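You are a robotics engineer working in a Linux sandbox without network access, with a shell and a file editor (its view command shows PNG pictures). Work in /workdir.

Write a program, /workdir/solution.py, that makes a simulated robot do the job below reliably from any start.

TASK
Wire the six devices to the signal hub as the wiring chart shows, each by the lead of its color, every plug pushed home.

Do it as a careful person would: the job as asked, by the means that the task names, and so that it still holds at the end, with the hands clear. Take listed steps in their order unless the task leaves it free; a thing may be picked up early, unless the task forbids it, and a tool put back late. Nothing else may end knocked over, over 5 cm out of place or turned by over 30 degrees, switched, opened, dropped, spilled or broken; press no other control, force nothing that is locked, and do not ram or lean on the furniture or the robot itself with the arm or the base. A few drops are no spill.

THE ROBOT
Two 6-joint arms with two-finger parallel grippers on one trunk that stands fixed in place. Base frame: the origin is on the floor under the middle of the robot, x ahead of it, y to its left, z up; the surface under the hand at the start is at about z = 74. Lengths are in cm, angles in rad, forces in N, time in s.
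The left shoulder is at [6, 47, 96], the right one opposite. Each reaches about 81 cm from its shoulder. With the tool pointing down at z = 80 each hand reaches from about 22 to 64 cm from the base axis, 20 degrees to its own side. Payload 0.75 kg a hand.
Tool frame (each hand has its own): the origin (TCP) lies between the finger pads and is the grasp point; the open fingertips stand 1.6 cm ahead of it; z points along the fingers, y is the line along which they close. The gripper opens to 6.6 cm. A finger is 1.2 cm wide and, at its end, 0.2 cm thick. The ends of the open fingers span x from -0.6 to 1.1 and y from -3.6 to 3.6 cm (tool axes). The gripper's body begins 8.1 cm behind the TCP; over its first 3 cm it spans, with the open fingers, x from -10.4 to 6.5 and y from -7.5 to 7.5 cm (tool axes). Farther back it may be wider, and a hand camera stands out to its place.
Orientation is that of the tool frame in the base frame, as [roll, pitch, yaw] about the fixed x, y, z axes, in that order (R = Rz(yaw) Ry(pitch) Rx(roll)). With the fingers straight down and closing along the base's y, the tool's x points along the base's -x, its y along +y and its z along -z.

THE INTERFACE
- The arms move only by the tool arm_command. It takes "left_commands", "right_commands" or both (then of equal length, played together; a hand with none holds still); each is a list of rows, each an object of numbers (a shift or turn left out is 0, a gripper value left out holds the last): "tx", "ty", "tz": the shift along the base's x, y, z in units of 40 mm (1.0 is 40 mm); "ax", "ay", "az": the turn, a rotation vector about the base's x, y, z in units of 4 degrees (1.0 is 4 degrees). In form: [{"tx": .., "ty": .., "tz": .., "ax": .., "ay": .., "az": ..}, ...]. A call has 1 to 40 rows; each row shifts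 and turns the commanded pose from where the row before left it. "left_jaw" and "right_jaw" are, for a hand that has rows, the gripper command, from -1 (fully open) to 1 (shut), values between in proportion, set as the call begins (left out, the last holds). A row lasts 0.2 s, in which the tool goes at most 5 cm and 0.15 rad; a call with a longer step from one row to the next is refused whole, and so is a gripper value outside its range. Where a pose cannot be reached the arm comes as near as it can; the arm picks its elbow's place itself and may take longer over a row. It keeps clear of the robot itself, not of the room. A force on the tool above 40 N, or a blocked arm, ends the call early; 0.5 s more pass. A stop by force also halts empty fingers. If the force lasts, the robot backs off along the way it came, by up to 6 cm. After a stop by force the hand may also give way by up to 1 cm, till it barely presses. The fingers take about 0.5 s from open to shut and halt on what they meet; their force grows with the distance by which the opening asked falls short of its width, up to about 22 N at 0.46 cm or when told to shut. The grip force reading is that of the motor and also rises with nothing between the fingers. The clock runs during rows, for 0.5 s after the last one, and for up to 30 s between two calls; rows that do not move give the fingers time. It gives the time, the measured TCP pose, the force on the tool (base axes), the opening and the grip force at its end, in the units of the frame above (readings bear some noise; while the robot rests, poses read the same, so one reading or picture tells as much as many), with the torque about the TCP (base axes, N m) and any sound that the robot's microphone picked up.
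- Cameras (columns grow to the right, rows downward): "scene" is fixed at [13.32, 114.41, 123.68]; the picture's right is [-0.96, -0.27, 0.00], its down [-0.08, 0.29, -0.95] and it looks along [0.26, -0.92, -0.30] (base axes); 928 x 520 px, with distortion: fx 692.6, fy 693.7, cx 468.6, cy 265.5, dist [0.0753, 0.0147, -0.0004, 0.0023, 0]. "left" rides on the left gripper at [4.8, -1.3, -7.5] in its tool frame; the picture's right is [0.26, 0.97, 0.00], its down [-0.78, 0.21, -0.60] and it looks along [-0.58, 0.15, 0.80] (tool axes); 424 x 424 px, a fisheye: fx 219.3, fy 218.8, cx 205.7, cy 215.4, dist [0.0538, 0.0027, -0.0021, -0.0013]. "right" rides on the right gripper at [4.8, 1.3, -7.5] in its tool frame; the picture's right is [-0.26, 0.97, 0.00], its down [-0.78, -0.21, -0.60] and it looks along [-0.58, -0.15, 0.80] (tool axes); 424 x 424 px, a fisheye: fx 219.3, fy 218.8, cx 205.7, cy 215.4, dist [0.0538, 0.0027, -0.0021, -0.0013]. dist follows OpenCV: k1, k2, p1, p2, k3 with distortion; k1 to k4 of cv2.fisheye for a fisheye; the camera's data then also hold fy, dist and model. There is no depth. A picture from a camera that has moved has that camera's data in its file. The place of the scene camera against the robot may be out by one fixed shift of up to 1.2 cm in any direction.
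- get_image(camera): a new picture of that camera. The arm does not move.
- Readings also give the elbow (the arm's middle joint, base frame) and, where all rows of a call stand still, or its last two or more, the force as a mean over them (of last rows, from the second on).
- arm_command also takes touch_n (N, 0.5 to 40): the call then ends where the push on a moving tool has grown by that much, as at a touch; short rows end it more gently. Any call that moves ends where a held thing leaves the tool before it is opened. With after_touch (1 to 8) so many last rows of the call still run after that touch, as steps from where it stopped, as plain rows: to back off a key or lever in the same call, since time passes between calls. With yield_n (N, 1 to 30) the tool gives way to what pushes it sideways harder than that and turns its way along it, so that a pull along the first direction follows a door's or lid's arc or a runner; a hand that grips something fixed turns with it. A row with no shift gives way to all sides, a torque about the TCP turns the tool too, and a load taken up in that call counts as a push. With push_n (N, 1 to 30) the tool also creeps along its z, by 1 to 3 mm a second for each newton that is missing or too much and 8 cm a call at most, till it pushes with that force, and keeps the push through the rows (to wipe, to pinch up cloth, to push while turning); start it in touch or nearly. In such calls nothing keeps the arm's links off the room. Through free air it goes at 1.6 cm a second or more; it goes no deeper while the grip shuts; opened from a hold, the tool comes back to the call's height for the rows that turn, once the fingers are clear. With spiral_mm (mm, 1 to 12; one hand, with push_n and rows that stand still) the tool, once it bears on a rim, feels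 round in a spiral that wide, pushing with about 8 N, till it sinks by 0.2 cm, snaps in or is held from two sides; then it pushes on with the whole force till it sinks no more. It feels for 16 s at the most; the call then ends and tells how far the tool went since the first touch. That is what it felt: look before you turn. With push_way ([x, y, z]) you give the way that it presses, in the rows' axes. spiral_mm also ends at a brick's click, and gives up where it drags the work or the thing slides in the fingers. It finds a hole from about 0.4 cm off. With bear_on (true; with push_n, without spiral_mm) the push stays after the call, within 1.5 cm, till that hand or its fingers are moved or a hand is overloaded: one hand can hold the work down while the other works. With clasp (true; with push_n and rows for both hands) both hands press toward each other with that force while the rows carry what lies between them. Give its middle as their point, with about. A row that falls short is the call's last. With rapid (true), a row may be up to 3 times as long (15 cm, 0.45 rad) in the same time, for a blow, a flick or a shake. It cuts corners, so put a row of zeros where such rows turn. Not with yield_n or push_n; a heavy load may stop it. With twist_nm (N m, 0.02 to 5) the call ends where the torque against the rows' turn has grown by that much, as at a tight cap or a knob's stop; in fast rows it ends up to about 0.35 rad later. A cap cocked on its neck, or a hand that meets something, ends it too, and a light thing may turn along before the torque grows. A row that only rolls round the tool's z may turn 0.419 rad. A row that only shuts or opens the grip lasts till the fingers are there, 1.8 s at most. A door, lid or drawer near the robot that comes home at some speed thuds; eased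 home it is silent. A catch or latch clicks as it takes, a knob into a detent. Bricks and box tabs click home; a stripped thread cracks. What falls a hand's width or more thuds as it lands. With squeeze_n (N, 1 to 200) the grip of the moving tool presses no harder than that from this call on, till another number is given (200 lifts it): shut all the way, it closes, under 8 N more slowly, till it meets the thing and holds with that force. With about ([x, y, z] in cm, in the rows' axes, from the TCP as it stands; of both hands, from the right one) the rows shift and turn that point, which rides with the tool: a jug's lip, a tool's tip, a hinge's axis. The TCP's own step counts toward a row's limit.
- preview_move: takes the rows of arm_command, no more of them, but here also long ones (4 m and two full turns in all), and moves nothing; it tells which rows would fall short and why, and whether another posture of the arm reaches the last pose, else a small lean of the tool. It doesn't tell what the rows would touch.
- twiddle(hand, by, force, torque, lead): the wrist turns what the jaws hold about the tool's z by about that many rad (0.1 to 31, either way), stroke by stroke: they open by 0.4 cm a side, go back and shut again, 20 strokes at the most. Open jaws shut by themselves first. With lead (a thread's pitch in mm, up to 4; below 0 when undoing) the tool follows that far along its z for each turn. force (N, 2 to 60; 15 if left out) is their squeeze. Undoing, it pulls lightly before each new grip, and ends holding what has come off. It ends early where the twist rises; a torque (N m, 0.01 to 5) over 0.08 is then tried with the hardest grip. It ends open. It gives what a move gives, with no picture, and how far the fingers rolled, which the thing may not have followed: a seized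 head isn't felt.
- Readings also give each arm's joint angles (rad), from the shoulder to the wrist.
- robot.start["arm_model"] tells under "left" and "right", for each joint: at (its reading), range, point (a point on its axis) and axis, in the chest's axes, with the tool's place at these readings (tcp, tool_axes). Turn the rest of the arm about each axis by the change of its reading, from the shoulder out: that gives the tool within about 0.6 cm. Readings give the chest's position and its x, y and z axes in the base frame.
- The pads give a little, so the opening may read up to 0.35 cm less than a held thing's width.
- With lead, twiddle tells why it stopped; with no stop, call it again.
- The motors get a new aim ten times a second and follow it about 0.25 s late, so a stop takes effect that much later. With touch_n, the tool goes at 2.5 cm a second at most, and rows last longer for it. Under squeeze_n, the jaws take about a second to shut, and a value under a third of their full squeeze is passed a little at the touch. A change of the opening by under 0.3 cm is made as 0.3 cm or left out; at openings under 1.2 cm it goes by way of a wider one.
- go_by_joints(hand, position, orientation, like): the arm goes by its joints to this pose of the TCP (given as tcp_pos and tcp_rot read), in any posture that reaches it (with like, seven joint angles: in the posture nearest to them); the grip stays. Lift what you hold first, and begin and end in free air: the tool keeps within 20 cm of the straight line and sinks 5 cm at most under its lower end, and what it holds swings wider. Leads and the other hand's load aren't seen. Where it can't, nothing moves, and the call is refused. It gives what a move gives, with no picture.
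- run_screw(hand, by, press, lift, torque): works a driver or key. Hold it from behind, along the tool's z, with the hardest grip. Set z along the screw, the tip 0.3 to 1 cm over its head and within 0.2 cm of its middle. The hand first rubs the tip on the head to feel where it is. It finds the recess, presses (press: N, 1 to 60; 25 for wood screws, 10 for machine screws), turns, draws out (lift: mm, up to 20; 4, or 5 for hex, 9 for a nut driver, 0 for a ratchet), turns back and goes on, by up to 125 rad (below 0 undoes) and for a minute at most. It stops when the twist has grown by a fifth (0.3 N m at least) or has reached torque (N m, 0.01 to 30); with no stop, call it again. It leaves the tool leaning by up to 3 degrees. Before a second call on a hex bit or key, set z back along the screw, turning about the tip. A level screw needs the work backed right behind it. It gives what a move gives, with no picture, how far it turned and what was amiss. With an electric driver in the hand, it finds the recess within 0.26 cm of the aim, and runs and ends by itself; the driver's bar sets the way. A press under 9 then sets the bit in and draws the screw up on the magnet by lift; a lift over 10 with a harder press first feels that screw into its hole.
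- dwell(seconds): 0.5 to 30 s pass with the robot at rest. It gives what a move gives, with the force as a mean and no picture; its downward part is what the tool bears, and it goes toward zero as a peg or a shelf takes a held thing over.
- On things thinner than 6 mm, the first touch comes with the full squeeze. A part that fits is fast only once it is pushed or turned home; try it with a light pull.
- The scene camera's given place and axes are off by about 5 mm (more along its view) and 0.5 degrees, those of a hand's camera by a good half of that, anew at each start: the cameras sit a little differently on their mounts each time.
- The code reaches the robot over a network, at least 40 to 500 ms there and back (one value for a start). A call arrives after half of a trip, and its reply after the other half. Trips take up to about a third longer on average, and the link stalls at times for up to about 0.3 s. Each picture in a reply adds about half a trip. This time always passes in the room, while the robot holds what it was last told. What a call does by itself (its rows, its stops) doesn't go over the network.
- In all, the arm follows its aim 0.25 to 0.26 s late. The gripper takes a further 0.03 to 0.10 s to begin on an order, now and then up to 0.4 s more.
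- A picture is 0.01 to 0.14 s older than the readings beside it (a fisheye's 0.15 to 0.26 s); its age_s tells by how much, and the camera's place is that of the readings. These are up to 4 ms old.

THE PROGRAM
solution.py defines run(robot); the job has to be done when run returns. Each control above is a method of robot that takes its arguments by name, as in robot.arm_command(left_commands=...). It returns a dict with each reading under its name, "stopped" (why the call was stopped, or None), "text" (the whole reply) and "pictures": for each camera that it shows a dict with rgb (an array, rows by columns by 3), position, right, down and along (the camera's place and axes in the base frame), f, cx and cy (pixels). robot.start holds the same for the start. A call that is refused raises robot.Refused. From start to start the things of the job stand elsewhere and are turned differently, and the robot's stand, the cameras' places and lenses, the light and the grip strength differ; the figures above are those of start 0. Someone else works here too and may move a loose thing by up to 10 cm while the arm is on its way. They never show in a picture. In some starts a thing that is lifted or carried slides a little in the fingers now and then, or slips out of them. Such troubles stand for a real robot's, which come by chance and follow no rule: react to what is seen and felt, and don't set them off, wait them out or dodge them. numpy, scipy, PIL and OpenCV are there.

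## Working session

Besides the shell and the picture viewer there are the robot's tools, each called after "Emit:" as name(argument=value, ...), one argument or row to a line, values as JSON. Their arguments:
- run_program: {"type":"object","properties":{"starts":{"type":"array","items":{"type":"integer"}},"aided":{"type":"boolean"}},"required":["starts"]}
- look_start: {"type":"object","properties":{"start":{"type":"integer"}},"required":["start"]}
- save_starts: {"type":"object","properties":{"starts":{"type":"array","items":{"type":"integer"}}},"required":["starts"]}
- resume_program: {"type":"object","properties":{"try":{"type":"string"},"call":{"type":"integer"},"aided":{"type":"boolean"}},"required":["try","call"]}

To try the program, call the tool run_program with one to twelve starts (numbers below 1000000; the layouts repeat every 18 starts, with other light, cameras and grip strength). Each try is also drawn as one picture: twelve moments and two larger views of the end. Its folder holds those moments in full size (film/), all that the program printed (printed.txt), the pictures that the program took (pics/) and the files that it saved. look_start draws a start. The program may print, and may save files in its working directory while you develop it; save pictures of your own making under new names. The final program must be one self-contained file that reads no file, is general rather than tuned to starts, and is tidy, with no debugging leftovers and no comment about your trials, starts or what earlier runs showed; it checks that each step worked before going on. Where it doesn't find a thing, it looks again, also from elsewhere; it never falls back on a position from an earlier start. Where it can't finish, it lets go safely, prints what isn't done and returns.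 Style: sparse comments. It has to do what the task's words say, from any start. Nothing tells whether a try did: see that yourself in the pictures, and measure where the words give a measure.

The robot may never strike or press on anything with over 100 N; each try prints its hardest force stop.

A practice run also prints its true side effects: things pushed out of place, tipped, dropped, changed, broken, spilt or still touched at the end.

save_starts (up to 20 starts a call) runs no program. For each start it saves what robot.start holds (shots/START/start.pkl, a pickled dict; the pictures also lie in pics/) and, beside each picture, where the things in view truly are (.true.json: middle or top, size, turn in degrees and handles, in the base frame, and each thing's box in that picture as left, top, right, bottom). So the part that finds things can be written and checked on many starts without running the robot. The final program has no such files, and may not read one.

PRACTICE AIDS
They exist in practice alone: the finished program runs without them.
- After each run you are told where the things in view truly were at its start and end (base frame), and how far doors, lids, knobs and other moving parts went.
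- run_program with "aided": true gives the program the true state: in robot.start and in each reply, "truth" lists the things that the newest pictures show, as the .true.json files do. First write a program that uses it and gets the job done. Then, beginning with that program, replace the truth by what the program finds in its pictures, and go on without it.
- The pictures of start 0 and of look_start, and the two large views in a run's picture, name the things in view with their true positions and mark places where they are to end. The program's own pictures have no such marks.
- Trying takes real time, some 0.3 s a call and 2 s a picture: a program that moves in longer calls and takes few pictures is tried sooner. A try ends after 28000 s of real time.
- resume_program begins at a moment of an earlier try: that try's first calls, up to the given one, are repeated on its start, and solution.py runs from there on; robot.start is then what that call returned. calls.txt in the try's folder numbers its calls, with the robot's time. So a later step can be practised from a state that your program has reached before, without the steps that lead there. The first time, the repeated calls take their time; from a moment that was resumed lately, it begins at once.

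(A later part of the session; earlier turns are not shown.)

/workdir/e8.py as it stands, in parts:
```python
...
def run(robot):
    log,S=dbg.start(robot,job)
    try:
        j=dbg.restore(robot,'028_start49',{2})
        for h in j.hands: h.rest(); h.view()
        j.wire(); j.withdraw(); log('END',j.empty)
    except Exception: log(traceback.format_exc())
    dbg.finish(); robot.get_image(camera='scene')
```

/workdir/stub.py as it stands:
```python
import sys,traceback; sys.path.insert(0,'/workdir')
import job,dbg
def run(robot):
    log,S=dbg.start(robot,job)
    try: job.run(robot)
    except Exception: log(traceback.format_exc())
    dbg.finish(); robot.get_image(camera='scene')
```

```bash
cd /workdir && grep -v "   go\|   see" runs/030_start49/log.txt | cut -c1-150; awk '$1>=590 && $1<=612' runs/027_start48/calls.txt | head -30; wc -l runs/027_start48/calls.txt
```

```text
SURVEY 2 red(-3,20,23|0.8)
   options red:-3.9
==== left red [-3.2  19.65 -3.8 ] 2 44 0
   spot [-3.55 19.76 -3.26] 21 17 -3 1.00 0.79 5
FAILED the plug is out of reach
SURVEY 2 red(-3,20,19 d20|0.8)
   options 
==== left red [-3.11 19.74 -3.75] drag 44 0
   spot [-3.51 19.79 -3.3 ] 21 17 1 0.92 0.68 15
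   drag 1.42
SURVEY 2 red(-9,20,5 d15|0.9)
   options red:-1.9
==== left red [-9.2  20.17 -3.11] 2 44 0
   spot [-9.2  20.28 -3.09] 6 14 42 0.96 0.80 4
   spot [-9.23 20.27 -3.05] 6 14 42 1.00 0.81 4
   shut 1.99 [-0.12  0.14 -0.06] 1.7 1.7
   cord at 2.4
   hold 1.00 6 [ 0.6   0.03 -1.28] [0.   0.41 0.49] 42
   hold 1.00 6 [ 0.57  0.02 -1.28] [0.   0.48 0.56] -48
   tip [-3.43  0.19  0.19]
   hold 1.00 6 [ 0.57  0.02 -1.27] [0.   0.49 0.54] 42
   tip [-1.38 -0.02 -0.06]
   hold 1.00 6 [ 0.57  0.02 -1.27] [0.   0.57 0.54] 42
   tip [-0.59  0.02 -0.06]
   push 0 [-0.05  0.   -0.17] [-5.  6.  2.]  
   push 2 [ 0.12  0.01 -0.14] [-10.   8.   4.]  
   spiral [ 0.93 -0.04 -0.21] [ 1. -0. -0.] 1606.3 it sank and bears again, or is held from snap
   firm 16 [ 0.02 -0.01 -0.01] [-18.  11.   2.] 
   firm 21 [ 0.03 -0.02 -0.02] [-22.  12.   5.] 
   firm 26 [ 0.03 -0.03 -0.01] [-13.  -2.  -5.] 
   seat
CHECK 0 yellow -0.01/1.00 1
CHECK 1 black 0.04/1.00 0
CHECK 2 red 0.03/1.00 -49
CHECK 3 yellow 0.10/1.00 -1
CHECK 4 red 0.10/1.00 0
CHECK 5 black False
CHECK 5 black False
AGAIN 5 1.4 0.25
   firm 16 [ 0.01 -0.02  0.01] [-21.  19.   3.] 
   seat
CHECK 11 green -0.13/0.98 0
CHECK 10 blue -0.06/1.00 -1
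CHECK 9 white 0.01/0.92 1
CHECK 8 blue -0.04/1.00 2
CHECK 7 green -0.01/0.98 0
CHECK 6 white 0.10/0.93 -1
END set()
590 906.2 s arm_command
591 906.4 s get_image
592 908.0 s arm_command
593 908.1 s get_image
594 910.0 s arm_command
595 912.8 s arm_command
595 runs/027_start48/calls.txt
```

```bash
cd /workdir && sed "s/'028_start49',{2}/'028_start48'/; s/for h in j.hands: h.rest(); h.view()/pass/" e8.py > solution.py; cat solution.py
```

```text
import sys,traceback; sys.path.insert(0,'/workdir')
import job,dbg
from job import *
def run(robot):
    log,S=dbg.start(robot,job)
    try:
        j=dbg.restore(robot,'028_start48')
        pass
        j.wire(); j.withdraw(); log('END',j.empty)
    except Exception: log(traceback.format_exc())
    dbg.finish(); robot.get_image(camera='scene')
```

Emit:
resume_program(
  try="027_start48",
  call=554,
)

```text
start 48: the program ran to its end; ended at 996 s after 104 calls; force stops 0; side effects: none; picture: runs/031_start48/film.png
truly, at the start (base frame, cm): yellow lead middle [27.3, -6.5, 74.3]; yellow plug middle [40.0, -5.9, 74.7], turned -106.0 degrees; yellow plug middle [37.8, -13.6, 74.8], turned -106.0 degrees; black lead middle [33.1, -16.0, 74.3]; black plug middle [44.7, -10.9, 74.7], turned -85.0 degrees; black plug middle [45.5, -18.9, 74.7], turned -85.0 degrees; red lead middle [29.1, 14.0, 74.4]; red plug middle [40.9, 18.1, 74.7], turned -90.0 degrees; red plug middle [41.5, 10.1, 74.7], turned -92.0 degrees; white lead middle [36.4, 4.4, 74.3]; white plug middle [49.1, 5.6, 74.7], turned -104.0 degrees; white plug middle [47.2, -2.2, 74.7], turned -104.0 degrees; blue lead middle [35.3, 22.7, 74.3]; blue plug middle [42.7, 33.1, 74.7], turned -54.0 degrees; blue plug middle [47.4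, 26.6, 74.7], turned -54.0 degrees; green lead middle [30.8, -34.0, 74.3]
truly, at the end (base frame, cm): yellow lead middle [40.0, 16.5, 76.3]; yellow plug middle [50.4, 28.5, 78.5], turned -89.0 degrees; yellow plug middle [50.4, 4.5, 78.5], turned -90.0 degrees; black lead middle [40.3, 10.2, 76.9]; black plug middle [50.4, 20.5, 78.5], turned -90.0 degrees; black plug middle [50.4, -2.3, 78.5], turned -90.0 degrees; red lead middle [38.7, 6.9, 76.0]; red plug middle [50.4, 12.5, 78.4], turned -90.0 degrees; red plug middle [50.4, 1.1, 78.4], turned -90.0 degrees; white lead middle [39.0, -13.4, 76.0]; white plug middle [50.4, -5.7, 78.5], turned -90.0 degrees; white plug middle [50.4, -20.5, 78.5], turned -90.0 degrees; blue lead middle [39.1, -20.5, 76.1]; blue plug middle [50.4, -12.5, 78.5], turned -91.0 degrees; blue plug middle [50.4, -28.5, 78.5], turned -90.0 degrees; green lead middle [40.7, -22.8, 76.3]
```

```bash
cd /workdir && grep -v "   see" runs/031_start48/log.txt | sed -n '/CHECK 5/,/CHECK 11/p' | cut -c1-170; grep "CHECK\|END" runs/031_start48/log.txt | tr '\n' ';'
```

```text
CHECK 5 black True
   go left [-6.   1.7  5. ] miss 0.43 [-0.87  0.99  1.46] [ 2. -2.  3.]  snap
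   go left [-2.25  1.7   4.3 ] miss 0.12 [-0.82  1.02  1.35] [-8. 14.  2.]  snap
CHECK 5 black True
   go left [-2.55  1.7   1.1 ] miss 0.24 [-0.86  0.96  1.43] [ 2. -2.  3.]  snap
AGAIN 5 1.37 1.0
   go left [-5.71  1.72  1.22] miss 0.15 [-0.9   0.95  1.53] [  8. -15.  -5.]  snappop
   go left [-6.71  1.7   1.3 ] miss 0.15 [-0.91  0.96  1.55] [  8. -14.  -6.]  snappop
   hold 0.65 35 [ 0.45  0.07 -1.55] [ 0.   -6.48  0.69] 0
   tip [-3.49  0.19  0.09]
   go left [-4.23  1.63  1.59] miss 0.19 [-0.7   1.01  1.31] [-9. 14.  3.]  snappop
   hold 0.81 3 [ 0.5   0.09 -1.58] [-0.01 -7.01  0.95] 0
FAILED2 the socket is out of reach with this grip
   go left [-6.    1.62  5.  ] miss 0.09 [-0.69  1.06  1.31] [  9. -15.  -4.]  snappop
   go left [-12.3    1.53   5.  ] miss 0.44 [-0.75  1.    1.48] [  6. -14.  -4.]  snappop
   go left [-12.3    1.53  -0.01] miss 0.72 [-0.79  0.93  1.55] [ 0. -2.  2.]  snappop
   go left [-12.3    1.53  -2.01] miss 0.22 [-0.81  0.91  1.59] [-2.  5.  4.]  snappop
   go left [-13.47   1.71   1.7 ] miss 0.62 [-0.78  0.97  1.55] [  6. -11.  -7.]  snappop
   go left [-13.48   2.04   5.  ] miss 0.32 [-0.74  1.02  1.48] [ 1. -2. -5.]  snappop
   go left [-17.  23.  17.] miss 0.86 [-0.24  1.1   0.94] [ 5. -7. -1.]  snappop
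   go right [-17. -23.  17.] miss 0.31 [-0.27  1.02  0.77] [-6. -6. -2.]  snap
SURVEY 2 bla(-12,2,-20|1.0)
   options black:-4.0
==== left black [-12.19   1.86  -3.68] 5 44 0
   go right [-17. -36.  17.] miss 0.32 [-0.14  0.94  0.29] [6. 3. 1.]  snap
   go left [-12.7    2.05   3.62] miss 0.70 [-1.08  0.6   1.56] [-3.  8.  4.]  snappop
   spot [-12.1    1.82  -3.7 ] -21 0 0 1.00 0.96 4
   go left [-12.61   2.02   0.1 ] miss 0.30 [-1.19  0.57  1.67] [-2.  2.  3.]  snappop
   spot [-12.05   1.82  -3.74] -21 0 1 0.96 0.91 4
   go left [-12.56   2.02  -2.44] miss 0.29 [-1.24  0.56  1.74] [-3.  7.  4.]  snappop
   shut 1.41 [ 0.04  0.24 -0.  ] 1.4 1.4
   cord at 2.7
   go left [-12.52   2.26   5.  ] miss 0.47 [-1.05  0.63  1.51] [ 2. -6. -5.]  snappop
   hold 0.96 3 [ 0.45  0.04 -1.21] [ 0.    1.01 -0.02] 0
   go left [-6.62  1.66  5.  ] miss 1.03 [-0.91  0.99  1.51] [-6. 12.  3.]  snappop
   go left [-6.62  1.66  1.2 ] miss 0.12 [-0.93  0.95  1.57] [-5. 11.  3.]  snappop
   hold 0.73 35 [ 0.38  0.03 -1.2 ] [0.01 1.78 0.77] 0
   tip [-3.55  0.05 -0.06]
   go left [-4.37  1.67  1.19] miss 0.18 [-0.93  0.93  1.52] [-7. 12.  3.]  snappop
   hold 0.86 3 [ 0.32  0.02 -1.17] [0.01 1.99 1.25] 0
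   tip [-1.42 -0.02 -0.04]
   go left [-3.51  1.69  1.16] miss 0.25 [-0.93  0.92  1.5 ] [-7. 13.  3.]  snappop
   hold 0.86 3 [ 0.27  0.   -1.2 ] [ 0.05 -0.1   2.04] 0
   tip [-0.62 -0.09  0.01]
   push 0 [-0.2   0.1  -0.02] [-9. 15.  5.]  
   push 2 [-0.11  0.04 -0.04] [-18.  21.   8.]  
   spiral [ 0.74  0.04 -0.04] [-0.  2. -0.] 937.5 it sank and bears again, or is held from snap
   firm 16 [ 0.01 -0.03 -0.01] [-18.  14.   4.] 
   firm 21 [ 0.01 -0.05 -0.01] [-22.  17.   4.] 
   seat
   go left [-3.11  1.65  5.28] miss 0.63 [-0.78  0.99  1.29] [  8. -13.  -4.]  snap
   go left [-6.    1.84  5.  ] miss 0.30 [-0.81  0.98  1.37] [  8. -15.  -3.]  snap
   go left [-9.  32.5  6. ] miss 1.41 [-0.35  0.6   0.8 ] [ 6. -5. -4.]  snap
CHECK 0 yellow -0.01/1.00 0
   go left [-9.  24.5  6. ] miss 0.13 [-0.4   0.69  0.97] [-4.  5.  1.]  snap
CHECK 1 black 0.04/1.00 0
   go left [-9.  16.5  6. ] miss 0.40 [-0.4   0.83  1.07] [-6.  6.  2.]  snap
CHECK 2 red 0.05/1.00 0
   go left [-9.   8.5  6. ] miss 0.32 [-0.38  1.03  1.08] [-5. 10.  1.]  snap
CHECK 3 yellow 0.03/1.00 -1
   go left [-9.   5.1  6. ] miss 0.26 [-0.36  1.13  1.1 ] [-7. 12.  1.]  snap
CHECK 4 red 0.11/1.00 -2
   go left [-9.  3.  6.] miss 0.27 [-0.35  1.22  1.09] [-7. 14.  1.]  snap
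CHECK 5 black False
   go left [-6.   1.7  5. ] miss 0.28 [-0.87  0.99  1.47] [ 1. -2.  3.]  snap
   go left [-2.25  1.7   4.3 ] miss 0.14 [-0.81  1.02  1.34] [-9. 15.  2.]  snap
CHECK 5 black False
   go left [-2.25  1.7   1.3 ] miss 0.33 [-0.86  0.97  1.42] [ 1. -1.  3.]  snap
   go left [-2.25  1.7   1.3 ] miss 0.34 [-0.85  0.97  1.4 ] [-8. 14.  3.]  snap
AGAIN 5 1.41 0.25
   firm 16 [ 0.02 -0.05 -0.01] [-19.  16.   2.] 
   firm 21 [ 0.01 -0.06  0.02] [-17.  12.   2.] 
   firm 26 [ 0.03 -0.09  0.01] [-25.  20.   3.] 
   seat
   go left [-3.08  1.83  5.05] miss 0.16 [-0.84  1.02  1.37] [  8. -14.  -4.]  snap
   go right [ -9.  -32.5   6. ] miss 0.56 [-0.34  0.48  0.54] [-6. -3.  2.]  snap
CHECK 11 green -0.11/1.00 -7
CHECK 0 yellow 0.02/1.00 -1;CHECK 1 black 0.01/1.00 0;CHECK 2 red 0.08/1.00 0;CHECK 3 yellow 0.02/1.00 -1;CHECK 4 red 0.11/1.00 -1;CHECK 5 black True;CHECK 5 black True;CHECK 0 yellow -0.01/1.00 0;CHECK 1 black 0.04/1.00 0;CHECK 2 red 0.05/1.00 0;CHECK 3 yellow 0.03/1.00 -1;CHECK 4 red 0.11/1.00 -2;CHECK 5 black False;CHECK 5 black False;CHECK 11 green -0.11/1.00 -7;CHECK 10 blue -0.08/1.00 -1;CHECK 9 white -0.02/1.00 1;CHECK 8 blue -0.01/1.00 1;CHECK 7 green -0.01/0.98 1;CHECK 6 white 0.12/0.96 -1;END set();
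```

```bash
cd /workdir && cp stub.py solution.py && df -h /workdir | tail -1 && du -sh runs
```

```text
/dev/vda        252G   11G   71G  13% /
8.1G	runs
```

Emit:
run_program(
  starts=[48,49,44,46,52,53,54,55,56,57,58,59],
)

```text
start 48: the program ran to its end; ended at 918 s after 603 calls; force stops 0; side effects: none; picture: runs/032_start48/film.png
truly, at the start (base frame, cm): yellow lead middle [27.3, -6.5, 74.3]; yellow plug middle [40.0, -5.9, 74.7], turned -106.0 degrees; yellow plug middle [37.8, -13.6, 74.8], turned -106.0 degrees; black lead middle [33.1, -16.0, 74.3]; black plug middle [44.7, -10.9, 74.7], turned -85.0 degrees; black plug middle [45.5, -18.9, 74.7], turned -85.0 degrees; red lead middle [29.1, 14.0, 74.4]; red plug middle [40.9, 18.1, 74.7], turned -90.0 degrees; red plug middle [41.5, 10.1, 74.7], turned -92.0 degrees; white lead middle [36.4, 4.4, 74.3]; white plug middle [49.1, 5.6, 74.7], turned -104.0 degrees; white plug middle [47.2, -2.2, 74.7], turned -104.0 degrees; blue lead middle [35.3, 22.7, 74.3]; blue plug middle [42.7, 33.1, 74.7], turned -54.0 degrees; blue plug middle [47.4, 26.6, 74.7], turned -54.0 degrees; green lead middle [30.8, -34.0, 74.3]
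truly, at the end (base frame, cm): yellow lead middle [40.0, 16.4, 76.4]; yellow plug middle [50.4, 28.5, 78.5], turned -90.0 degrees; yellow plug middle [50.4, 4.5, 78.5], turned -90.0 degrees; black lead middle [39.7, 8.9, 76.4]; black plug middle [50.4, 20.5, 78.5], turned -89.0 degrees; black plug middle [50.4, -2.3, 78.5], turned -90.0 degrees; red lead middle [38.8, 6.9, 76.0]; red plug middle [50.4, 12.5, 78.5], turned -90.0 degrees; red plug middle [50.4, 1.1, 78.5], turned -89.0 degrees; white lead middle [39.0, -13.0, 76.0]; white plug middle [50.4, -5.7, 78.5], turned -90.0 degrees; white plug middle [50.4, -20.5, 78.5], turned -90.0 degrees; blue lead middle [39.1, -20.2, 76.0]; blue plug middle [50.4, -12.5, 78.5], turned -91.0 degrees; blue plug middle [50.4, -28.5, 78.5], turned -91.0 degrees; green lead middle [40.6, -22.7, 76.6]

start 49: the program ran to its end; ended at 1226 s after 679 calls; force stops 0; side effects: none; picture: runs/032_start49/film.png
truly, at the start (base frame, cm): yellow lead middle [28.6, -11.0, 74.5]; yellow plug middle [40.1, -5.4, 74.7], turned -82.0 degrees; yellow plug middle [40.9, -13.4, 74.8], turned -81.0 degrees; black lead middle [34.6, -16.9, 74.4]; black plug middle [47.2, -18.7, 74.7], turned -115.0 degrees; black plug middle [43.7, -25.8, 74.7], turned -117.0 degrees; red lead middle [35.5, 17.0, 74.3]; red plug middle [48.9, 17.8, 74.7], turned -120.0 degrees; red plug middle [44.9, 10.9, 74.7], turned -120.0 degrees; white lead middle [35.9, -7.9, 74.4]; white plug middle [46.5, -1.0, 74.7], turned -77.0 degrees; white plug middle [48.7, -8.7, 74.7], turned -78.0 degrees; blue lead middle [27.8, 24.4, 74.3]; blue plug middle [39.2, 30.1, 74.7], turned -82.0 degrees; blue plug middle [40.3, 22.2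, 74.7], turned -82.0 degrees; green lead middle [30.2, -29.0, 74.3]
truly, at the end (base frame, cm): yellow lead middle [40.0, 16.2, 76.2]; yellow plug middle [50.4, 28.5, 78.5], turned -89.0 degrees; yellow plug middle [50.4, 4.5, 78.5], turned -90.0 degrees; black lead middle [39.9, 9.1, 76.0]; black plug middle [50.4, 20.5, 78.5], turned -90.0 degrees; black plug middle [50.4, -2.3, 78.5], turned -90.0 degrees; red lead middle [39.2, 4.3, 76.3]; red plug middle [50.3, 12.6, 78.5], turned -92.0 degrees; red plug middle [50.4, 1.1, 78.5], turned -90.0 degrees; white lead middle [38.9, -13.7, 76.4]; white plug middle [50.4, -20.5, 78.5], turned 90.0 degrees; white plug middle [50.4, -5.7, 78.5], turned 90.0 degrees; blue lead middle [39.6, -21.2, 76.4]; blue plug middle [50.4, -12.5, 78.5], turned -90.0 degrees; blue plug middle [50.4, -28.5, 78.5], turned -90.0 degrees; green lead middle [40.7, -22.3, 76.8]

start 44: the program ran to its end; ended at 1049 s after 635 calls; force stops 1, the hardest at 40 N; side effects: none; picture: runs/032_start44/film.png
truly, at the start (base frame, cm): yellow lead middle [32.5, -17.4, 74.4]; yellow plug middle [46.4, -14.6, 74.8], turned -95.0 degrees; yellow plug middle [42.4, -22.4, 74.7], turned -89.0 degrees; black lead middle [31.5, -23.1, 74.3]; black plug middle [43.5, -18.9, 74.7], turned -91.0 degrees; black plug middle [43.6, -26.9, 74.7], turned -89.0 degrees; red lead middle [32.2, 14.1, 74.3]; red plug middle [43.8, 19.2, 74.7], turned -85.0 degrees; red plug middle [44.5, 11.3, 74.7], turned -85.0 degrees; white lead middle [35.3, -13.6, 74.5]; white plug middle [39.1, -3.6, 74.7], turned -56.0 degrees; white plug middle [49.3, -8.0, 74.7], turned -56.0 degrees; blue lead middle [32.5, 34.0, 74.3]; blue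 plug middle [44.7, 30.6, 74.7], turned -124.0 degrees; blue plug middle [40.3, 24.0, 74.7], turned -124.0 degrees; green lead middle [31.7, -42.4, 74.3]
truly, at the end (base frame, cm): yellow lead middle [40.0, 16.3, 76.4]; yellow plug middle [50.4, 28.5, 78.5], turned -89.0 degrees; yellow plug middle [50.4, 4.5, 78.5], turned -89.0 degrees; black lead middle [39.8, 9.2, 76.2]; black plug middle [50.4, 20.5, 78.5], turned -89.0 degrees; black plug middle [50.4, -2.3, 78.5], turned -90.0 degrees; red lead middle [38.8, 7.0, 75.9]; red plug middle [50.4, 12.5, 78.5], turned -89.0 degrees; red plug middle [50.4, 1.1, 78.5], turned -90.0 degrees; white lead middle [38.9, -13.5, 76.2]; white plug middle [50.4, -5.7, 78.5], turned -90.0 degrees; white plug middle [50.4, -20.5, 78.5], turned -90.0 degrees; blue lead middle [39.0, -20.5, 76.1]; blue plug middle [50.4, -12.5, 78.5], turned -90.0 degrees; blue plug middle [50.4, -28.5, 78.5], turned -90.0 degrees; green lead middle [40.6, -22.7, 76.7]

start 46: the program ran to its end; ended at 970 s after 578 calls; force stops 0; side effects: none; picture: runs/032_start46/film.png
truly, at the start (base frame, cm): yellow lead middle [27.8, -3.3, 74.3]; yellow plug middle [39.4, 1.7, 74.7], turned -85.0 degrees; yellow plug middle [40.1, -6.3, 74.7], turned -85.0 degrees; black lead middle [32.5, -14.8, 74.3]; black plug middle [44.4, -10.3, 74.7], turned -87.0 degrees; black plug middle [44.7, -18.3, 74.7], turned -88.0 degrees; red lead middle [30.8, 17.6, 74.3]; red plug middle [43.3, 19.5, 74.7], turned -99.0 degrees; red plug middle [42.0, 11.6, 74.7], turned -99.0 degrees; white lead middle [36.8, -5.2, 74.4]; white plug middle [47.6, 1.3, 74.7], turned -77.0 degrees; white plug middle [49.5, -6.4, 74.7], turned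 -77.0 degrees; blue lead middle [32.9, 34.3, 74.3]; blue plug middle [45.5, 35.2, 74.7], turned -104.0 degrees; blue plug middle [43.6, 27.4, 74.7], turned -104.0 degrees; green lead middle [33.6, -41.7, 74.3]
truly, at the end (base frame, cm): yellow lead middle [39.9, 16.6, 76.4]; yellow plug middle [50.4, 28.5, 78.5], turned -89.0 degrees; yellow plug middle [50.4, 4.5, 78.5], turned -91.0 degrees; black lead middle [39.8, 8.9, 76.3]; black plug middle [50.4, 20.5, 78.5], turned -90.0 degrees; black plug middle [50.4, -2.3, 78.5], turned -90.0 degrees; red lead middle [38.8, 7.1, 76.0]; red plug middle [50.4, 12.5, 78.5], turned -90.0 degrees; red plug middle [50.4, 1.1, 78.5], turned -89.0 degrees; white lead middle [38.9, -13.0, 76.3]; white plug middle [50.4, -5.7, 78.5], turned 130.0 degrees; white plug middle [50.4, -20.5, 78.5], turned -90.0 degrees; blue lead middle [39.1, -20.5, 76.0]; blue plug middle [50.4, -12.5, 78.5], turned -90.0 degrees; blue plug middle [50.4, -28.5, 78.5], turned -90.0 degrees; green lead middle [40.6, -22.6, 76.6]

start 52: the program ran to its end; ended at 1131 s after 678 calls; force stops 2, the hardest at 40 N; side effects: none; picture: runs/032_start52/film.png
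truly, at the start (base frame, cm): yellow lead middle [32.7, -5.9, 74.3]; yellow plug middle [45.4, -5.9, 74.7], turned -108.0 degrees; yellow plug middle [42.9, -13.5, 74.7], turned -108.0 degrees; black lead middle [30.4, -23.5, 74.3]; black plug middle [42.5, -19.6, 74.7], turned -91.0 degrees; black plug middle [42.4, -27.6, 74.7], turned -91.0 degrees; red lead middle [35.2, 4.3, 74.4]; red plug middle [46.6, 9.9, 74.7], turned -82.0 degrees; red plug middle [47.7, 2.0, 74.7], turned -82.0 degrees; white lead middle [37.0, 8.8, 74.3]; white plug middle [48.6, 13.9, 74.7], turned -85.0 degrees; white plug middle [49.3, 6.0, 74.7], turned -85.0 degrees; blue lead middle [35.1, 21.3, 74.3]; blue plug middle [45.7, 28.3, 74.7], turned -75.0 degrees; blue plug middle [47.7, 20.6, 74.7], turned -75.0 degrees; green lead middle [40.0, -44.9, 74.3]
truly, at the end (base frame, cm): yellow lead middle [40.0, 16.4, 76.3]; yellow plug middle [50.4, 28.4, 78.5], turned -89.0 degrees; yellow plug middle [50.4, 4.5, 78.5], turned -90.0 degrees; black lead middle [39.8, 8.9, 76.4]; black plug middle [50.4, 20.5, 78.5], turned -89.0 degrees; black plug middle [50.4, -2.3, 78.5], turned -89.0 degrees; red lead middle [38.7, 6.9, 76.1]; red plug middle [50.4, 12.5, 78.5], turned -90.0 degrees; red plug middle [50.4, 1.1, 78.5], turned -90.0 degrees; white lead middle [38.9, -13.2, 76.0]; white plug middle [50.4, -5.7, 78.5], turned -90.0 degrees; white plug middle [50.3, -20.5, 78.4], turned -90.0 degrees; blue lead middle [39.1, -20.4, 76.0]; blue plug middle [50.4, -12.5, 78.5], turned -90.0 degrees; blue plug middle [50.4, -28.5, 78.5], turned -91.0 degrees; green lead middle [40.6, -22.7, 76.6]

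start 53: the program ran to its end; ended at 979 s after 635 calls; force stops 1, the hardest at 40 N; side effects: none; picture: runs/032_start53/film.png
truly, at the start (base frame, cm): yellow lead middle [32.2, -17.3, 74.5]; yellow plug middle [40.1, -7.6, 74.7], turned -61.0 degrees; yellow plug middle [44.7, -14.4, 74.7], turned -58.0 degrees; black lead middle [29.9, -19.3, 74.4]; black plug middle [42.9, -19.6, 74.8], turned -108.0 degrees; black plug middle [39.7, -27.1, 74.8], turned -108.0 degrees; red lead middle [33.4, 5.2, 74.3]; red plug middle [45.3, 9.6, 74.7], turned -89.0 degrees; red plug middle [45.5, 1.6, 74.7], turned -89.0 degrees; white lead middle [27.6, 2.7, 74.4]; white plug middle [39.7, 6.5, 74.7], turned -92.0 degrees; white plug middle [39.7, -1.6, 74.7], turned -91.0 degrees; blue lead middle [30.4, 24.2, 74.3]; blue plug middle [37.9, 34.4, 74.7], turned -55.0 degrees; blue plug middle [42.5, 27.9, 74.7], turned -55.0 degrees; green lead middle [36.4, -34.3, 74.3]
truly, at the end (base frame, cm): yellow lead middle [40.1, 16.6, 76.2]; yellow plug middle [50.4, 28.5, 78.5], turned -90.0 degrees; yellow plug middle [50.4, 4.5, 78.5], turned -90.0 degrees; black lead middle [39.7, 9.0, 76.3]; black plug middle [50.4, 20.5, 78.5], turned -90.0 degrees; black plug middle [50.4, -2.3, 78.4], turned -89.0 degrees; red lead middle [38.7, 7.2, 75.9]; red plug middle [50.4, 12.5, 78.5], turned -89.0 degrees; red plug middle [50.3, 1.2, 78.4], turned -92.0 degrees; white lead middle [39.0, -12.9, 76.0]; white plug middle [50.4, -5.7, 78.5], turned -90.0 degrees; white plug middle [50.4, -20.5, 78.5], turned -90.0 degrees; blue lead middle [39.1, -20.3, 75.9]; blue plug middle [50.4, -12.5, 78.5], turned -90.0 degrees; blue plug middle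 [50.4, -28.5, 78.5], turned -90.0 degrees; green lead middle [40.6, -22.8, 76.6]

start 54: the program ran to its end; ended at 991 s after 683 calls; force stops 3, the hardest at 40 N; side effects: none; picture: runs/032_start54/film.png
truly, at the start (base frame, cm): yellow lead middle [27.2, -10.6, 74.4]; yellow plug middle [38.4, -4.9, 74.7], turned -86.0 degrees; yellow plug middle [39.9, -13.1, 74.7], turned -81.0 degrees; black lead middle [31.7, -27.6, 74.3]; black plug middle [41.6, -19.6, 74.7], turned -70.0 degrees; black plug middle [44.4, -27.1, 74.7], turned -70.0 degrees; red lead middle [33.2, 19.4, 74.3]; red plug middle [45.7, 17.6, 74.7], turned -117.0 degrees; red plug middle [42.1, 10.4, 74.7], turned -117.0 degrees; white lead middle [33.8, -3.9, 74.3]; white plug middle [46.4, -1.5, 74.7], turned -97.0 degrees; white plug middle [45.0, -9.4, 74.7], turned -92.0 degrees; blue lead middle [35.6, 33.9, 74.3]; blue plug middle [48.3, 34.1, 74.7], turned -108.0 degrees; blue plug middle [45.8, 26.4, 74.7], turned -108.0 degrees; green lead middle [34.6, -37.2, 74.3]
truly, at the end (base frame, cm): yellow lead middle [40.0, 16.5, 76.3]; yellow plug middle [50.4, 28.5, 78.5], turned -90.0 degrees; yellow plug middle [50.4, 4.5, 78.5], turned -90.0 degrees; black lead middle [39.8, 9.1, 76.3]; black plug middle [50.4, 20.5, 78.5], turned -90.0 degrees; black plug middle [50.4, -2.3, 78.5], turned -90.0 degrees; red lead middle [38.7, 7.0, 75.9]; red plug middle [50.4, 12.5, 78.5], turned -90.0 degrees; red plug middle [50.4, 1.1, 78.4], turned -90.0 degrees; white lead middle [38.8, -13.1, 76.2]; white plug middle [50.3, -5.9, 78.5], turned -86.0 degrees; white plug middle [50.4, -20.5, 78.5], turned -90.0 degrees; blue lead middle [39.0, -20.6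, 76.1]; blue plug middle [50.4, -12.5, 78.5], turned -90.0 degrees; blue plug middle [50.4, -28.5, 78.5], turned -90.0 degrees; green lead middle [40.6, -22.8, 76.7]

start 55: the program ran to its end; ended at 952 s after 623 calls; force stops 0; side effects: none; picture: runs/032_start55/film.png
truly, at the start (base frame, cm): yellow lead middle [27.6, -6.1, 74.4]; yellow plug middle [40.3, -6.3, 74.7], turned -109.0 degrees; yellow plug middle [37.6, -13.8, 74.8], turned -110.0 degrees; black lead middle [35.4, -12.7, 74.3]; black plug middle [48.0, -11.5, 74.7], turned -103.0 degrees; black plug middle [46.2, -19.3, 74.7], turned -103.0 degrees; red lead middle [30.6, 15.2, 74.3]; red plug middle [42.9, 19.5, 74.7], turned -86.0 degrees; red plug middle [42.4, 12.4, 74.7], turned -84.0 degrees; white lead middle [33.0, 5.0, 74.3]; white plug middle [45.4, 6.3, 74.7], turned -103.0 degrees; white plug middle [44.1, -1.2, 74.7], turned -106.0 degrees; blue lead middle [27.2, 31.3, 74.3]; blue plug middle [39.8, 32.4, 74.7], turned -103.0 degrees; blue plug middle [38.0, 24.6, 74.7], turned -103.0 degrees; green lead middle [33.9, -30.4, 74.3]
truly, at the end (base frame, cm): yellow lead middle [39.9, 16.4, 76.5]; yellow plug middle [50.4, 28.5, 78.4], turned -90.0 degrees; yellow plug middle [50.4, 4.5, 78.5], turned -90.0 degrees; black lead middle [39.7, 9.0, 76.5]; black plug middle [50.4, 20.5, 78.5], turned -89.0 degrees; black plug middle [50.4, -2.3, 78.5], turned -90.0 degrees; red lead middle [38.7, 6.8, 76.0]; red plug middle [50.4, 12.5, 78.5], turned -89.0 degrees; red plug middle [50.4, 1.1, 78.5], turned -90.0 degrees; white lead middle [39.0, -13.4, 76.0]; white plug middle [50.4, -5.7, 78.5], turned -90.0 degrees; white plug middle [50.4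, -20.5, 78.5], turned -90.0 degrees; blue lead middle [39.1, -20.4, 75.9]; blue plug middle [50.4, -12.5, 78.5], turned -90.0 degrees; blue plug middle [50.4, -28.5, 78.5], turned -90.0 degrees; green lead middle [40.7, -22.7, 76.6]

start 56: the program ran to its end; ended at 1353 s after 800 calls; force stops 1, the hardest at 40 N; side effects: none; picture: runs/032_start56/film.png
truly, at the start (base frame, cm): yellow lead middle [30.8, -8.9, 74.3]; yellow plug middle [42.9, -4.9, 74.7], turned -90.0 degrees; yellow plug middle [42.9, -12.9, 74.7], turned -90.0 degrees; black lead middle [25.9, -21.9, 74.3]; black plug middle [38.4, -19.8, 74.7], turned -100.0 degrees; black plug middle [37.2, -27.6, 74.7], turned -103.0 degrees; red lead middle [32.9, 10.0, 74.3]; red plug middle [47.0, 10.2, 74.7], turned -109.0 degrees; red plug middle [41.2, 1.7, 74.7], turned -103.0 degrees; white lead middle [31.5, 2.4, 74.4]; white plug middle [43.5, 6.3, 74.7], turned -90.0 degrees; white plug middle [43.6, -1.7, 74.7], turned -90.0 degrees; blue lead middle [28.6, 33.3, 74.3]; blue plug middle [41.3, 33.2, 74.7], turned -109.0 degrees; blue plug middle [38.8, 25.6, 74.7], turned -109.0 degrees; green lead middle [30.9, -24.8, 74.4]
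truly, at the end (base frame, cm): yellow lead middle [40.0, 16.5, 76.2]; yellow plug middle [50.4, 28.5, 78.5], turned -90.0 degrees; yellow plug middle [50.4, 4.5, 78.5], turned -90.0 degrees; black lead middle [39.8, 8.9, 76.3]; black plug middle [50.4, 20.5, 78.5], turned -89.0 degrees; black plug middle [50.4, -2.3, 78.4], turned -90.0 degrees; red lead middle [38.7, 6.9, 76.0]; red plug middle [50.4, 12.5, 78.5], turned -89.0 degrees; red plug middle [50.4, 1.1, 78.5], turned -90.0 degrees; white lead middle [39.0, -13.2, 75.9]; white plug middle [50.4, -5.8, 78.5], turned -89.0 degrees; white plug middle [50.4, -20.5, 78.5], turned -90.0 degrees; blue lead middle [39.1, -20.7, 75.9]; blue plug middle [50.3, -12.6, 78.4], turned -89.0 degrees; blue plug middle [50.4, -28.5, 78.5], turned -90.0 degrees; green lead middle [40.6, -22.9, 76.5]

start 57: the program ran to its end; ended at 958 s after 642 calls; force stops 1, the hardest at 40 N; side effects: none; picture: runs/032_start57/film.png
truly, at the start (base frame, cm): yellow lead middle [34.5, -16.7, 74.4]; yellow plug middle [47.0, -14.3, 74.7], turned -95.0 degrees; yellow plug middle [45.9, -22.3, 74.7], turned -98.0 degrees; black lead middle [31.7, -14.0, 74.3]; black plug middle [43.8, -10.4, 74.7], turned -92.0 degrees; black plug middle [43.7, -18.4, 74.7], turned -93.0 degrees; red lead middle [32.6, 19.0, 74.5]; red plug middle [45.4, 19.8, 74.8], turned -103.0 degrees; red plug middle [43.2, 12.1, 74.7], turned -107.0 degrees; white lead middle [33.2, -2.1, 74.3]; white plug middle [44.9, 2.8, 74.7], turned -86.0 degrees; white plug middle [45.5, -5.2, 74.7], turned -86.0 degrees; blue lead middle [35.1, 25.4, 74.3]; blue plug middle [44.8, 33.3, 74.7], turned -71.0 degrees; blue plug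 middle [48.0, 25.9, 74.7], turned -71.0 degrees; green lead middle [39.3, -45.5, 74.3]
truly, at the end (base frame, cm): yellow lead middle [40.0, 16.5, 76.3]; yellow plug middle [50.4, 28.5, 78.5], turned -89.0 degrees; yellow plug middle [50.4, 4.5, 78.5], turned -90.0 degrees; black lead middle [39.7, 8.8, 76.4]; black plug middle [50.4, 20.4, 78.5], turned -89.0 degrees; black plug middle [50.4, -2.3, 78.5], turned -90.0 degrees; red lead middle [38.8, 6.9, 76.0]; red plug middle [50.4, 12.5, 78.5], turned -90.0 degrees; red plug middle [50.4, 1.1, 78.5], turned -89.0 degrees; white lead middle [39.0, -13.0, 75.9]; white plug middle [50.4, -5.7, 78.5], turned -90.0 degrees; white plug middle [50.4, -20.5, 78.5], turned -90.0 degrees; blue lead middle [39.1, -20.4, 75.9]; blue plug middle [50.4, -12.5, 78.5], turned -90.0 degrees; blue plug middle [50.4, -28.5, 78.5], turned -90.0 degrees; green lead middle [40.6, -22.6, 76.6]

start 58: the program ran to its end; ended at 1068 s after 653 calls; force stops 1, the hardest at 40 N; side effects: none; picture: runs/032_start58/film.png
truly, at the start (base frame, cm): yellow lead middle [32.5, -5.2, 74.4]; yellow plug middle [45.0, -7.3, 74.7], turned -118.0 degrees; yellow plug middle [41.3, -14.4, 74.7], turned -116.0 degrees; black lead middle [35.3, -13.8, 74.3]; black plug middle [47.8, -14.7, 74.7], turned -115.0 degrees; black plug middle [45.1, -22.2, 74.7], turned -112.0 degrees; red lead middle [34.1, 17.4, 74.3]; red plug middle [46.8, 18.6, 74.7], turned -103.0 degrees; red plug middle [44.9, 10.8, 74.7], turned -103.0 degrees; white lead middle [33.4, 10.7, 74.4]; white plug middle [44.1, 15.8, 74.7], turned -92.0 degrees; white plug middle [46.6, 6.8, 74.7], turned -88.0 degrees; blue lead middle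 [26.2, 31.3, 74.3]; blue plug middle [38.8, 32.5, 74.7], turned -103.0 degrees; blue plug middle [37.0, 24.7, 74.7], turned -103.0 degrees; green lead middle [26.5, -29.9, 74.3]
truly, at the end (base frame, cm): yellow lead middle [40.0, 16.4, 76.3]; yellow plug middle [50.4, 28.5, 78.5], turned -90.0 degrees; yellow plug middle [50.4, 4.5, 78.5], turned -90.0 degrees; black lead middle [39.7, 8.9, 76.4]; black plug middle [50.4, 20.5, 78.5], turned -89.0 degrees; black plug middle [50.4, -2.3, 78.5], turned -90.0 degrees; red lead middle [38.8, 7.0, 76.0]; red plug middle [50.4, 12.5, 78.5], turned -90.0 degrees; red plug middle [50.4, 1.1, 78.5], turned -90.0 degrees; white lead middle [39.0, -13.0, 75.9]; white plug middle [50.4, -5.7, 78.5], turned -90.0 degrees; white plug middle [50.4, -20.5, 78.5], turned -90.0 degrees; blue lead middle [39.1, -20.4, 75.9]; blue plug middle [50.4, -12.5, 78.5], turned -89.0 degrees; blue plug middle [50.4, -28.5, 78.5], turned -90.0 degrees; green lead middle [40.7, -22.8, 76.5]

start 59: the program ran to its end; ended at 1020 s after 673 calls; force stops 0; side effects: none; picture: runs/032_start59/film.png
truly, at the start (base frame, cm): yellow lead middle [33.8, -10.5, 74.3]; yellow plug middle [45.5, -5.7, 74.7], turned -86.0 degrees; yellow plug middle [46.1, -13.7, 74.7], turned -86.0 degrees; black lead middle [34.5, -15.2, 74.4]; black plug middle [45.9, -9.7, 74.7], turned -83.0 degrees; black plug middle [46.9, -17.6, 74.7], turned -83.0 degrees; red lead middle [31.2, 9.4, 74.4]; red plug middle [40.4, 18.7, 74.7], turned -61.0 degrees; red plug middle [43.8, 10.2, 74.7], turned -66.0 degrees; white lead middle [35.5, 2.8, 74.4]; white plug middle [47.7, 6.6, 74.7], turned -93.0 degrees; white plug middle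 [47.4, -1.4, 74.7], turned -87.0 degrees; blue lead middle [35.2, 37.4, 74.3]; blue plug middle [47.7, 35.1, 74.7], turned -119.0 degrees; blue plug middle [43.9, 28.1, 74.7], turned -119.0 degrees; green lead middle [33.9, -42.5, 74.3]
truly, at the end (base frame, cm): yellow lead middle [40.0, 16.4, 76.3]; yellow plug middle [50.4, 28.5, 78.5], turned -90.0 degrees; yellow plug middle [50.4, 4.5, 78.5], turned -89.0 degrees; black lead middle [39.8, 9.1, 76.0]; black plug middle [50.4, 20.5, 78.5], turned -90.0 degrees; black plug middle [50.4, -2.3, 78.5], turned -90.0 degrees; red lead middle [40.3, 6.2, 76.5]; red plug middle [50.4, 12.5, 78.5], turned 90.0 degrees; red plug middle [50.3, 1.2, 78.4], turned 86.0 degrees; white lead middle [38.9, -13.2, 76.1]; white plug middle [50.4, -5.7, 78.5], turned -90.0 degrees; white plug middle [50.4, -20.5, 78.5], turned -89.0 degrees; blue lead middle [39.1, -20.5, 76.0]; blue plug middle [50.4, -12.5, 78.5], turned -90.0 degrees; blue plug middle [50.4, -28.5, 78.5], turned -90.0 degrees; green lead middle [40.6, -22.8, 76.6]
```

```bash
cd /workdir && ./rep.sh 032 | sed -E 's/ (sp|p8|p14)\* ok//g; s/@44//g'; grep -i "stop\|force" runs/032*/log.txt | grep -v "^.*spiral" | cut -c1-190; cat runs/032*/printed.txt
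```

```text
--- runs/032_start44
chart 0.19 0.5 0.21; l red(-7,15)>4; l red(-8,23)>2; r yellow(-10,-18)>park ^-11,-34 lay[-11.-43.5]; r black(-9,-23)>park ^-11,-24 lay[-11.-33.5]; r black(-11,-17)>park ^-11,-34 lay[-11.-24.5]; r black(-12,-32)>5 ^-12,11 sp; l black(-12,11)>1; r white(-16,-22)>6; r white(-7,-22)>9; l blue(-12,28)>10@34/18 lay[-13.,1.] ^-10,11; r blue(-13,1)>10 ^-10,-10; r blue(-11,-10)>8; r yellow(-12,-37)>0@34/-18 lay[-11.,10.] ^-16,1; l yellow(-16,2)>3 ^-12,28; l yellow(-13,27)>0; r green(-10,-30)>7@34/-18 ^-12,-28; r green(-13,-28)>11; 5:False again 0.25 ok; END set()
--- runs/032_start46
chart 0.45 0.55 0.24; r yellow(-12,-2)>park ^-11,-34 lay[-11.-43.5]; r black(-7,-14)>park ^-11,-40 lay[-11.-48.5]; r white(-5,5)>6/-9 ^-12,-16; r white(-12,-14)>9; l red(-10,16)>4; l red(-8,23)>2; r black(-10,-48)>5@34 ^-12,11; l black(-11,10)>1; l blue(-9,31)>10/9 lay[-14.,1.] ^-10,11; r blue(-14,1)>10 ^-10,-10; r blue(-11,-11)>8; r yellow(-13,-35)>0@34/-18 lay[-11.,10.] ^-16,1; l yellow(-11,10)>0 ^-10,12; l yellow(-11,13)>3; r green(-8,-30)>7@34/-18 ^-12,-28; r green(-12,-28)>11; 5:False again 0.25 ok; END set()
--- runs/032_start48
chart 0.52 0.58 0.3; r white(-5,2)>park ^-11,-38 lay[-11.-47.5]; l red(-11,14)>4; l red(-11,22)>2; l yellow(-12,-2)>park ^-11,12 lay[-11.20.5]; r black(-7,-15)>park ^-11,-22 lay[-11.-30.5]; r white(-10,-48)>9/18 ^-12,-2 sp; r white(-12,-3)>6@47; l yellow(-11,20)>park ^-11,40 lay[-11.48.5]; r black(-11,-31)>5@34 ^-12,11; l black(-12,10)>1; l blue(-5,31)>10 lay[-14.,1.] ^-10,11; r blue(-11,9)>8 ^-12,-20; r blue(-13,-21)>10; r green(-9,-27)>7 ^-12,-28; r green(-13,-28)>11; l yellow(-13,41)>3@34 ^-12,28; l yellow(-12,27)>0; 5:False again 0.25 ok; END set()
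--- runs/032_start49
chart 0.56 0.58 0.23; l red(-7,15)>4; l red(-3,21)>2 sp; l yellow(-12,-1)>park/-9 ^-11,38 lay[-11.47.5]; r black(-8,-22)>park ^-11,-40 lay[-11.-48.5]; r white(-9,-15)>6; r white(-3,-15)>9; l blue(-12,26)>park ^-11,36 lay[-11.27.5]; l blue(-11,27)>park ^-11,36 lay[-11.27.5]; r black(-11,-49)>5@34 ^-10,9; l black(-10,8)>1; r green(-13,-34)>park/-9 ^-11,-28 lay[-11.-36.5]; l blue(-11,27)>10 lay[-13.,1.] ^-10,11; r blue(-13,0)>10 ^-10,-10 sp !! the socket is out of reach with this grip lay[-11.,-25.]; r blue(-11,-9)>8; r blue(-10,-24)>10; r green(-13,-30)>7@34 ^-12,-28; r green(-12,-27)>11 sp; l yellow(-13,40)>3@34/18 ^-12,28; l yellow(-12,27)>0 sp; 5:False again 0.25 ok; END set()
--- runs/032_start52
chart 0.32 0.52 0.23; r white(-3,10)>park/18 ^-11,-40 lay[-11.-48.5]; l red(-4,6)>4; l red(-6,15)>2; l yellow(-7,-2)>park ^-11,36 lay[-11.45.5]; r black(-10,-16)>park ^-11,-38 lay[-11.-29.5]; r white(-11,-48)>9/18 ^-12,-2 sp; r white(-13,-3)>6 sp sp; l blue(-4,25)>10 lay[-11.,2.] ^-12,10; r blue(-13,9)>8 ^-12,-22; r blue(-13,-23)>10; r black(-13,-37)>5@34 ^-12,11 sp sp; l black(-11,11)>1; r green(-3,-32)>7@41 ^-12,-28 sp; r green(-14,-28)>11; l yellow(-12,37)>3@34 ^-12,28 sp; l yellow(-12,28)>0; 5:False again 0.25 ok; END set()
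--- runs/032_start53
chart 0.31 0.41 0.25; r white(-12,11)>park ^-11,-42 lay[-11.-33.5]; l red(-7,13)>2; l red(-7,6)>4; r yellow(-12,-4)>park ^-11,-48 lay[-11.-39.5]; r black(-10,-19)>5@41 ^-12,11 sp !! the plug has slid in the fingers lay[-11.,-1.]; r black(-11,-1)>5 sp sp sp; l black(-12,11)>1; l blue(-10,32)>10 lay[-11.,-2.] ^-10,11; r blue(-12,10)>8 ^-10,-22; r blue(-11,-22)>10; r white(-11,-34)>6 ^-12,-16; r white(-14,-14)>9; r yellow(-9,-42)>0 lay[-10.,10.] ^-16,1; r green(-7,-39)>11 ^-16,-26; r green(-17,-24)>7@28; l yellow(-10,10)>0 ^-10,12; l yellow(-11,11)>3; 5:False again 0.25 ok; END set()
--- runs/032_start54
chart 0.35 0.56 0.25; l red(-10,14)>4; l red(-6,21)>2 sp; l yellow(-14,-1)>park ^-11,18 lay[-11.27.5]; r black(-10,-16)>park ^-11,-48 lay[-11.-39.5]; r white(-6,3)>6 sp; r white(-7,-6)>9; l blue(-6,30)>10/9 lay[-11.,2.] ^-12,11; r blue(-11,2)>10 ^-12,-10; r blue(-14,-10)>8; l yellow(-13,20)>park ^-11,36 lay[-11.27.5]; r black(-14,-47)>5@28 lay[-11.,2.] ^-12,11; r black(-14,-48)>5@28 ^-12,11 sp sp sp !! the socket is out of reach with this grip lay[-12.,2.]; r green(-5,-36)>11/-18; r green(-6,-28)>7; l black(-11,11)>1; l black(-11,2)>5 sp; l yellow(-13,35)>0; l yellow(-8,26)>3 slide1.,1.5; 4:0.21/0.98 again 0.20535133858227317 ok; 5:False again 0.25 ok; END set()
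--- runs/032_start55
chart 0.49 0.58 0.27; r white(-8,3)>park ^-11,-40 lay[-11.-48.5]; l red(-10,16)>4 sp; l red(-9,23)>2; r black(-6,-15)>5 ^-12,11; l black(-13,9)>1 sp; l yellow(-12,-2)>park ^-11,10 lay[-11.18.5]; r white(-10,-49)>9/18 ^-12,-2; r white(-12,-3)>6; r green(-6,-27)>park ^-11,-36 lay[-11.-27.5]; r green(-11,-27)>park ^-11,-36 lay[-11.-27.5]; l blue(-14,29)>10/9 lay[-13.,1.] ^-16,24; r blue(-13,1)>10 ^-12,-10; r blue(-13,-11)>8/-9; l yellow(-13,10)>3; l yellow(-11,18)>0; r green(-13,-36)>11/-9; r green(-8,-26)>7; 5:False again 0.25 ok; 6:0.17/1.00 again 0.16637091090856204 ok; END set()
--- runs/032_start56
chart 0.49 0.56 0.26; r white(-9,2)>park ^-11,-36 lay[-11.-45.5]; l red(-5,14)>2 sp sp !! the socket is out of reach with this grip lay[-11.,16.]; l red(-11,16)>2; l red(-10,5)>4; l yellow(-9,-1)>park ^-11,12 lay[-11.21.5]; r black(-14,-16)>park ^-11,-36 lay[-11.-26.5]; r white(-12,-38)>6@34/18 ^-10,-13 sp sp p26* FIRMSTOP ok; r white(-10,-12)>9; r yellow(-13,13)>park/18 ^-11,-38 lay[-11.-47.5]; r black(-13,-34)>5@34 ^-12,11 sp; l black(-12,10)>1; r green(-13,-29)>park ^-11,-28 lay[-11.-36.5]; l blue(-13,30)>10@34 lay[-14.,1.] ^-10,11; r blue(-14,1)>10 slide-0.5,-1. ^-10,-10; r blue(-12,-10)>8 sp !! the plug has slid in the fingers lay[-11.,-9.]; r blue(-11,-8)>8 sp !! the plug has slid in the fingers lay[-11.,-9.]; r blue(-11,-9)>8 sp; r yellow(-13,-41)>0@34/18 lay[-12.,11.] ^-16,1; r green(-13,-29)>7@28 ^-12,-28; r green(-12,-27)>11; l yellow(-12,9)>0 ^-10,12; l yellow(-11,14)>3; 5:False again 0.25 ok; END set()
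--- runs/032_start57
chart 0.48 0.57 0.25; r white(-7,-1)>park ^-11,-40 lay[-11.-48.5]; l red(-9,16)>4 sp* FIRMSTOP ok; l red(-6,23)>2; r black(-8,-14)>5 ^-12,11; l black(-12,9)>1; r yellow(-6,-18)>park ^-11,-30 lay[-11.-38.5]; r white(-12,-42)>6@34/18 ^-12,-16; r white(-12,-16)>9; l blue(-4,30)>10 lay[-14.,1.] ^-10,11; r blue(-14,1)>10 ^-10,-10; r blue(-11,-10)>8; r yellow(-9,-29)>0/-9 lay[-11.,11.] ^-16,1; l yellow(-11,11)>0 ^-10,12 sp; l yellow(-11,14)>3; r green(-4,-32)>7@41 ^-12,-28; r green(-12,-28)>11; 5:False again 0.25 ok; END set()
--- runs/032_start58
chart 0.5 0.56 0.24; r white(-5,11)>park/9 ^-11,-36 lay[-11.-44.5]; l red(-8,14)>4; l red(-5,22)>2; l yellow(-7,-3)>park ^-11,12 lay[-11.21.5]; r black(-7,-18)>park ^-11,-22 lay[-11.-30.5]; r white(-12,-37)>6@34/18 ^-12,-12 sp; r white(-11,-12)>9; l yellow(-11,22)>park ^-11,40 lay[-11.48.5]; r black(-11,-31)>5@34 ^-12,11; l black(-12,10)>1; r green(-15,-19)>park/-9 ^-11,-36 lay[-11.-27.5]; r green(-11,-28)>park ^-11,-36 lay[-11.-27.5]; l blue(-15,29)>10/9 lay[-14.,1.] ^-10,11; r blue(-12,9)>8 ^-12,-22 sp* FIRMSTOP ok; r blue(-13,-22)>10; r green(-13,-36)>11@41; r green(-8,-26)>7; l yellow(-13,40)>3@34/18 ^-12,28; l yellow(-13,27)>0; 5:False again 0.25 ok; END set()
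--- runs/032_start59
chart 0.53 0.57 0.27; r white(-5,3)>park ^-11,-34 lay[-11.-43.5]; l red(-10,15)>4; l red(-13,21)>2 sp !! the plug has slid in the fingers lay[-11.,16.]; l red(-11,16)>2@41 lay[-11.,16.]; l red(-10,16)>2@41; r black(-5,-14)>5 ^-16,14 sp sp; l black(-12,14)>1; l yellow(-7,-2)>park/-18 ^-11,16 lay[-11.25.5]; r white(-17,-35)>6@10 ^-12,-16 !! the socket is out of reach with this grip lay[-11.,-2.]; r white(-11,-2)>6; r white(-10,-14)>9; l blue(-8,32)>10/-18 lay[-13.,1.] ^-16,11; r blue(-13,1)>10 slide-1.,-1. ^-10,-10; r blue(-12,-11)>8; l yellow(-11,25)>0 sp; l yellow(-13,15)>3/9 slide2.,2.5; r green(-6,-36)>11@41; r green(-9,-27)>7@41; 5:False again 0.25 ok; 6:0.13/1.00 again 0.1269379027682227 ok; END set()
runs/032_start53/log.txt:   push 14 [ 0.35 -0.05 -0.23] [0. 1. 1.] stopped in row 2 (right hand): the force on the tool passed  
runs/032_start56/log.txt:   firm 16 [ 0.02  0.26 -0.04] [6. 8. 0.] stopped in row 2 (right hand): the force on the tool passed 
runs/032_start57/log.txt:   firm 26 [ 0.    0.   -0.01] [-5.  8.  1.] stopped in row 2 (left hand): the force on the tool passed i
runs/032_start58/log.txt:   firm 16 [-0.05 -0.04  0.05] [-4. -2.  2.] stopped in row 2 (right hand): the force on the tool passed 
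```

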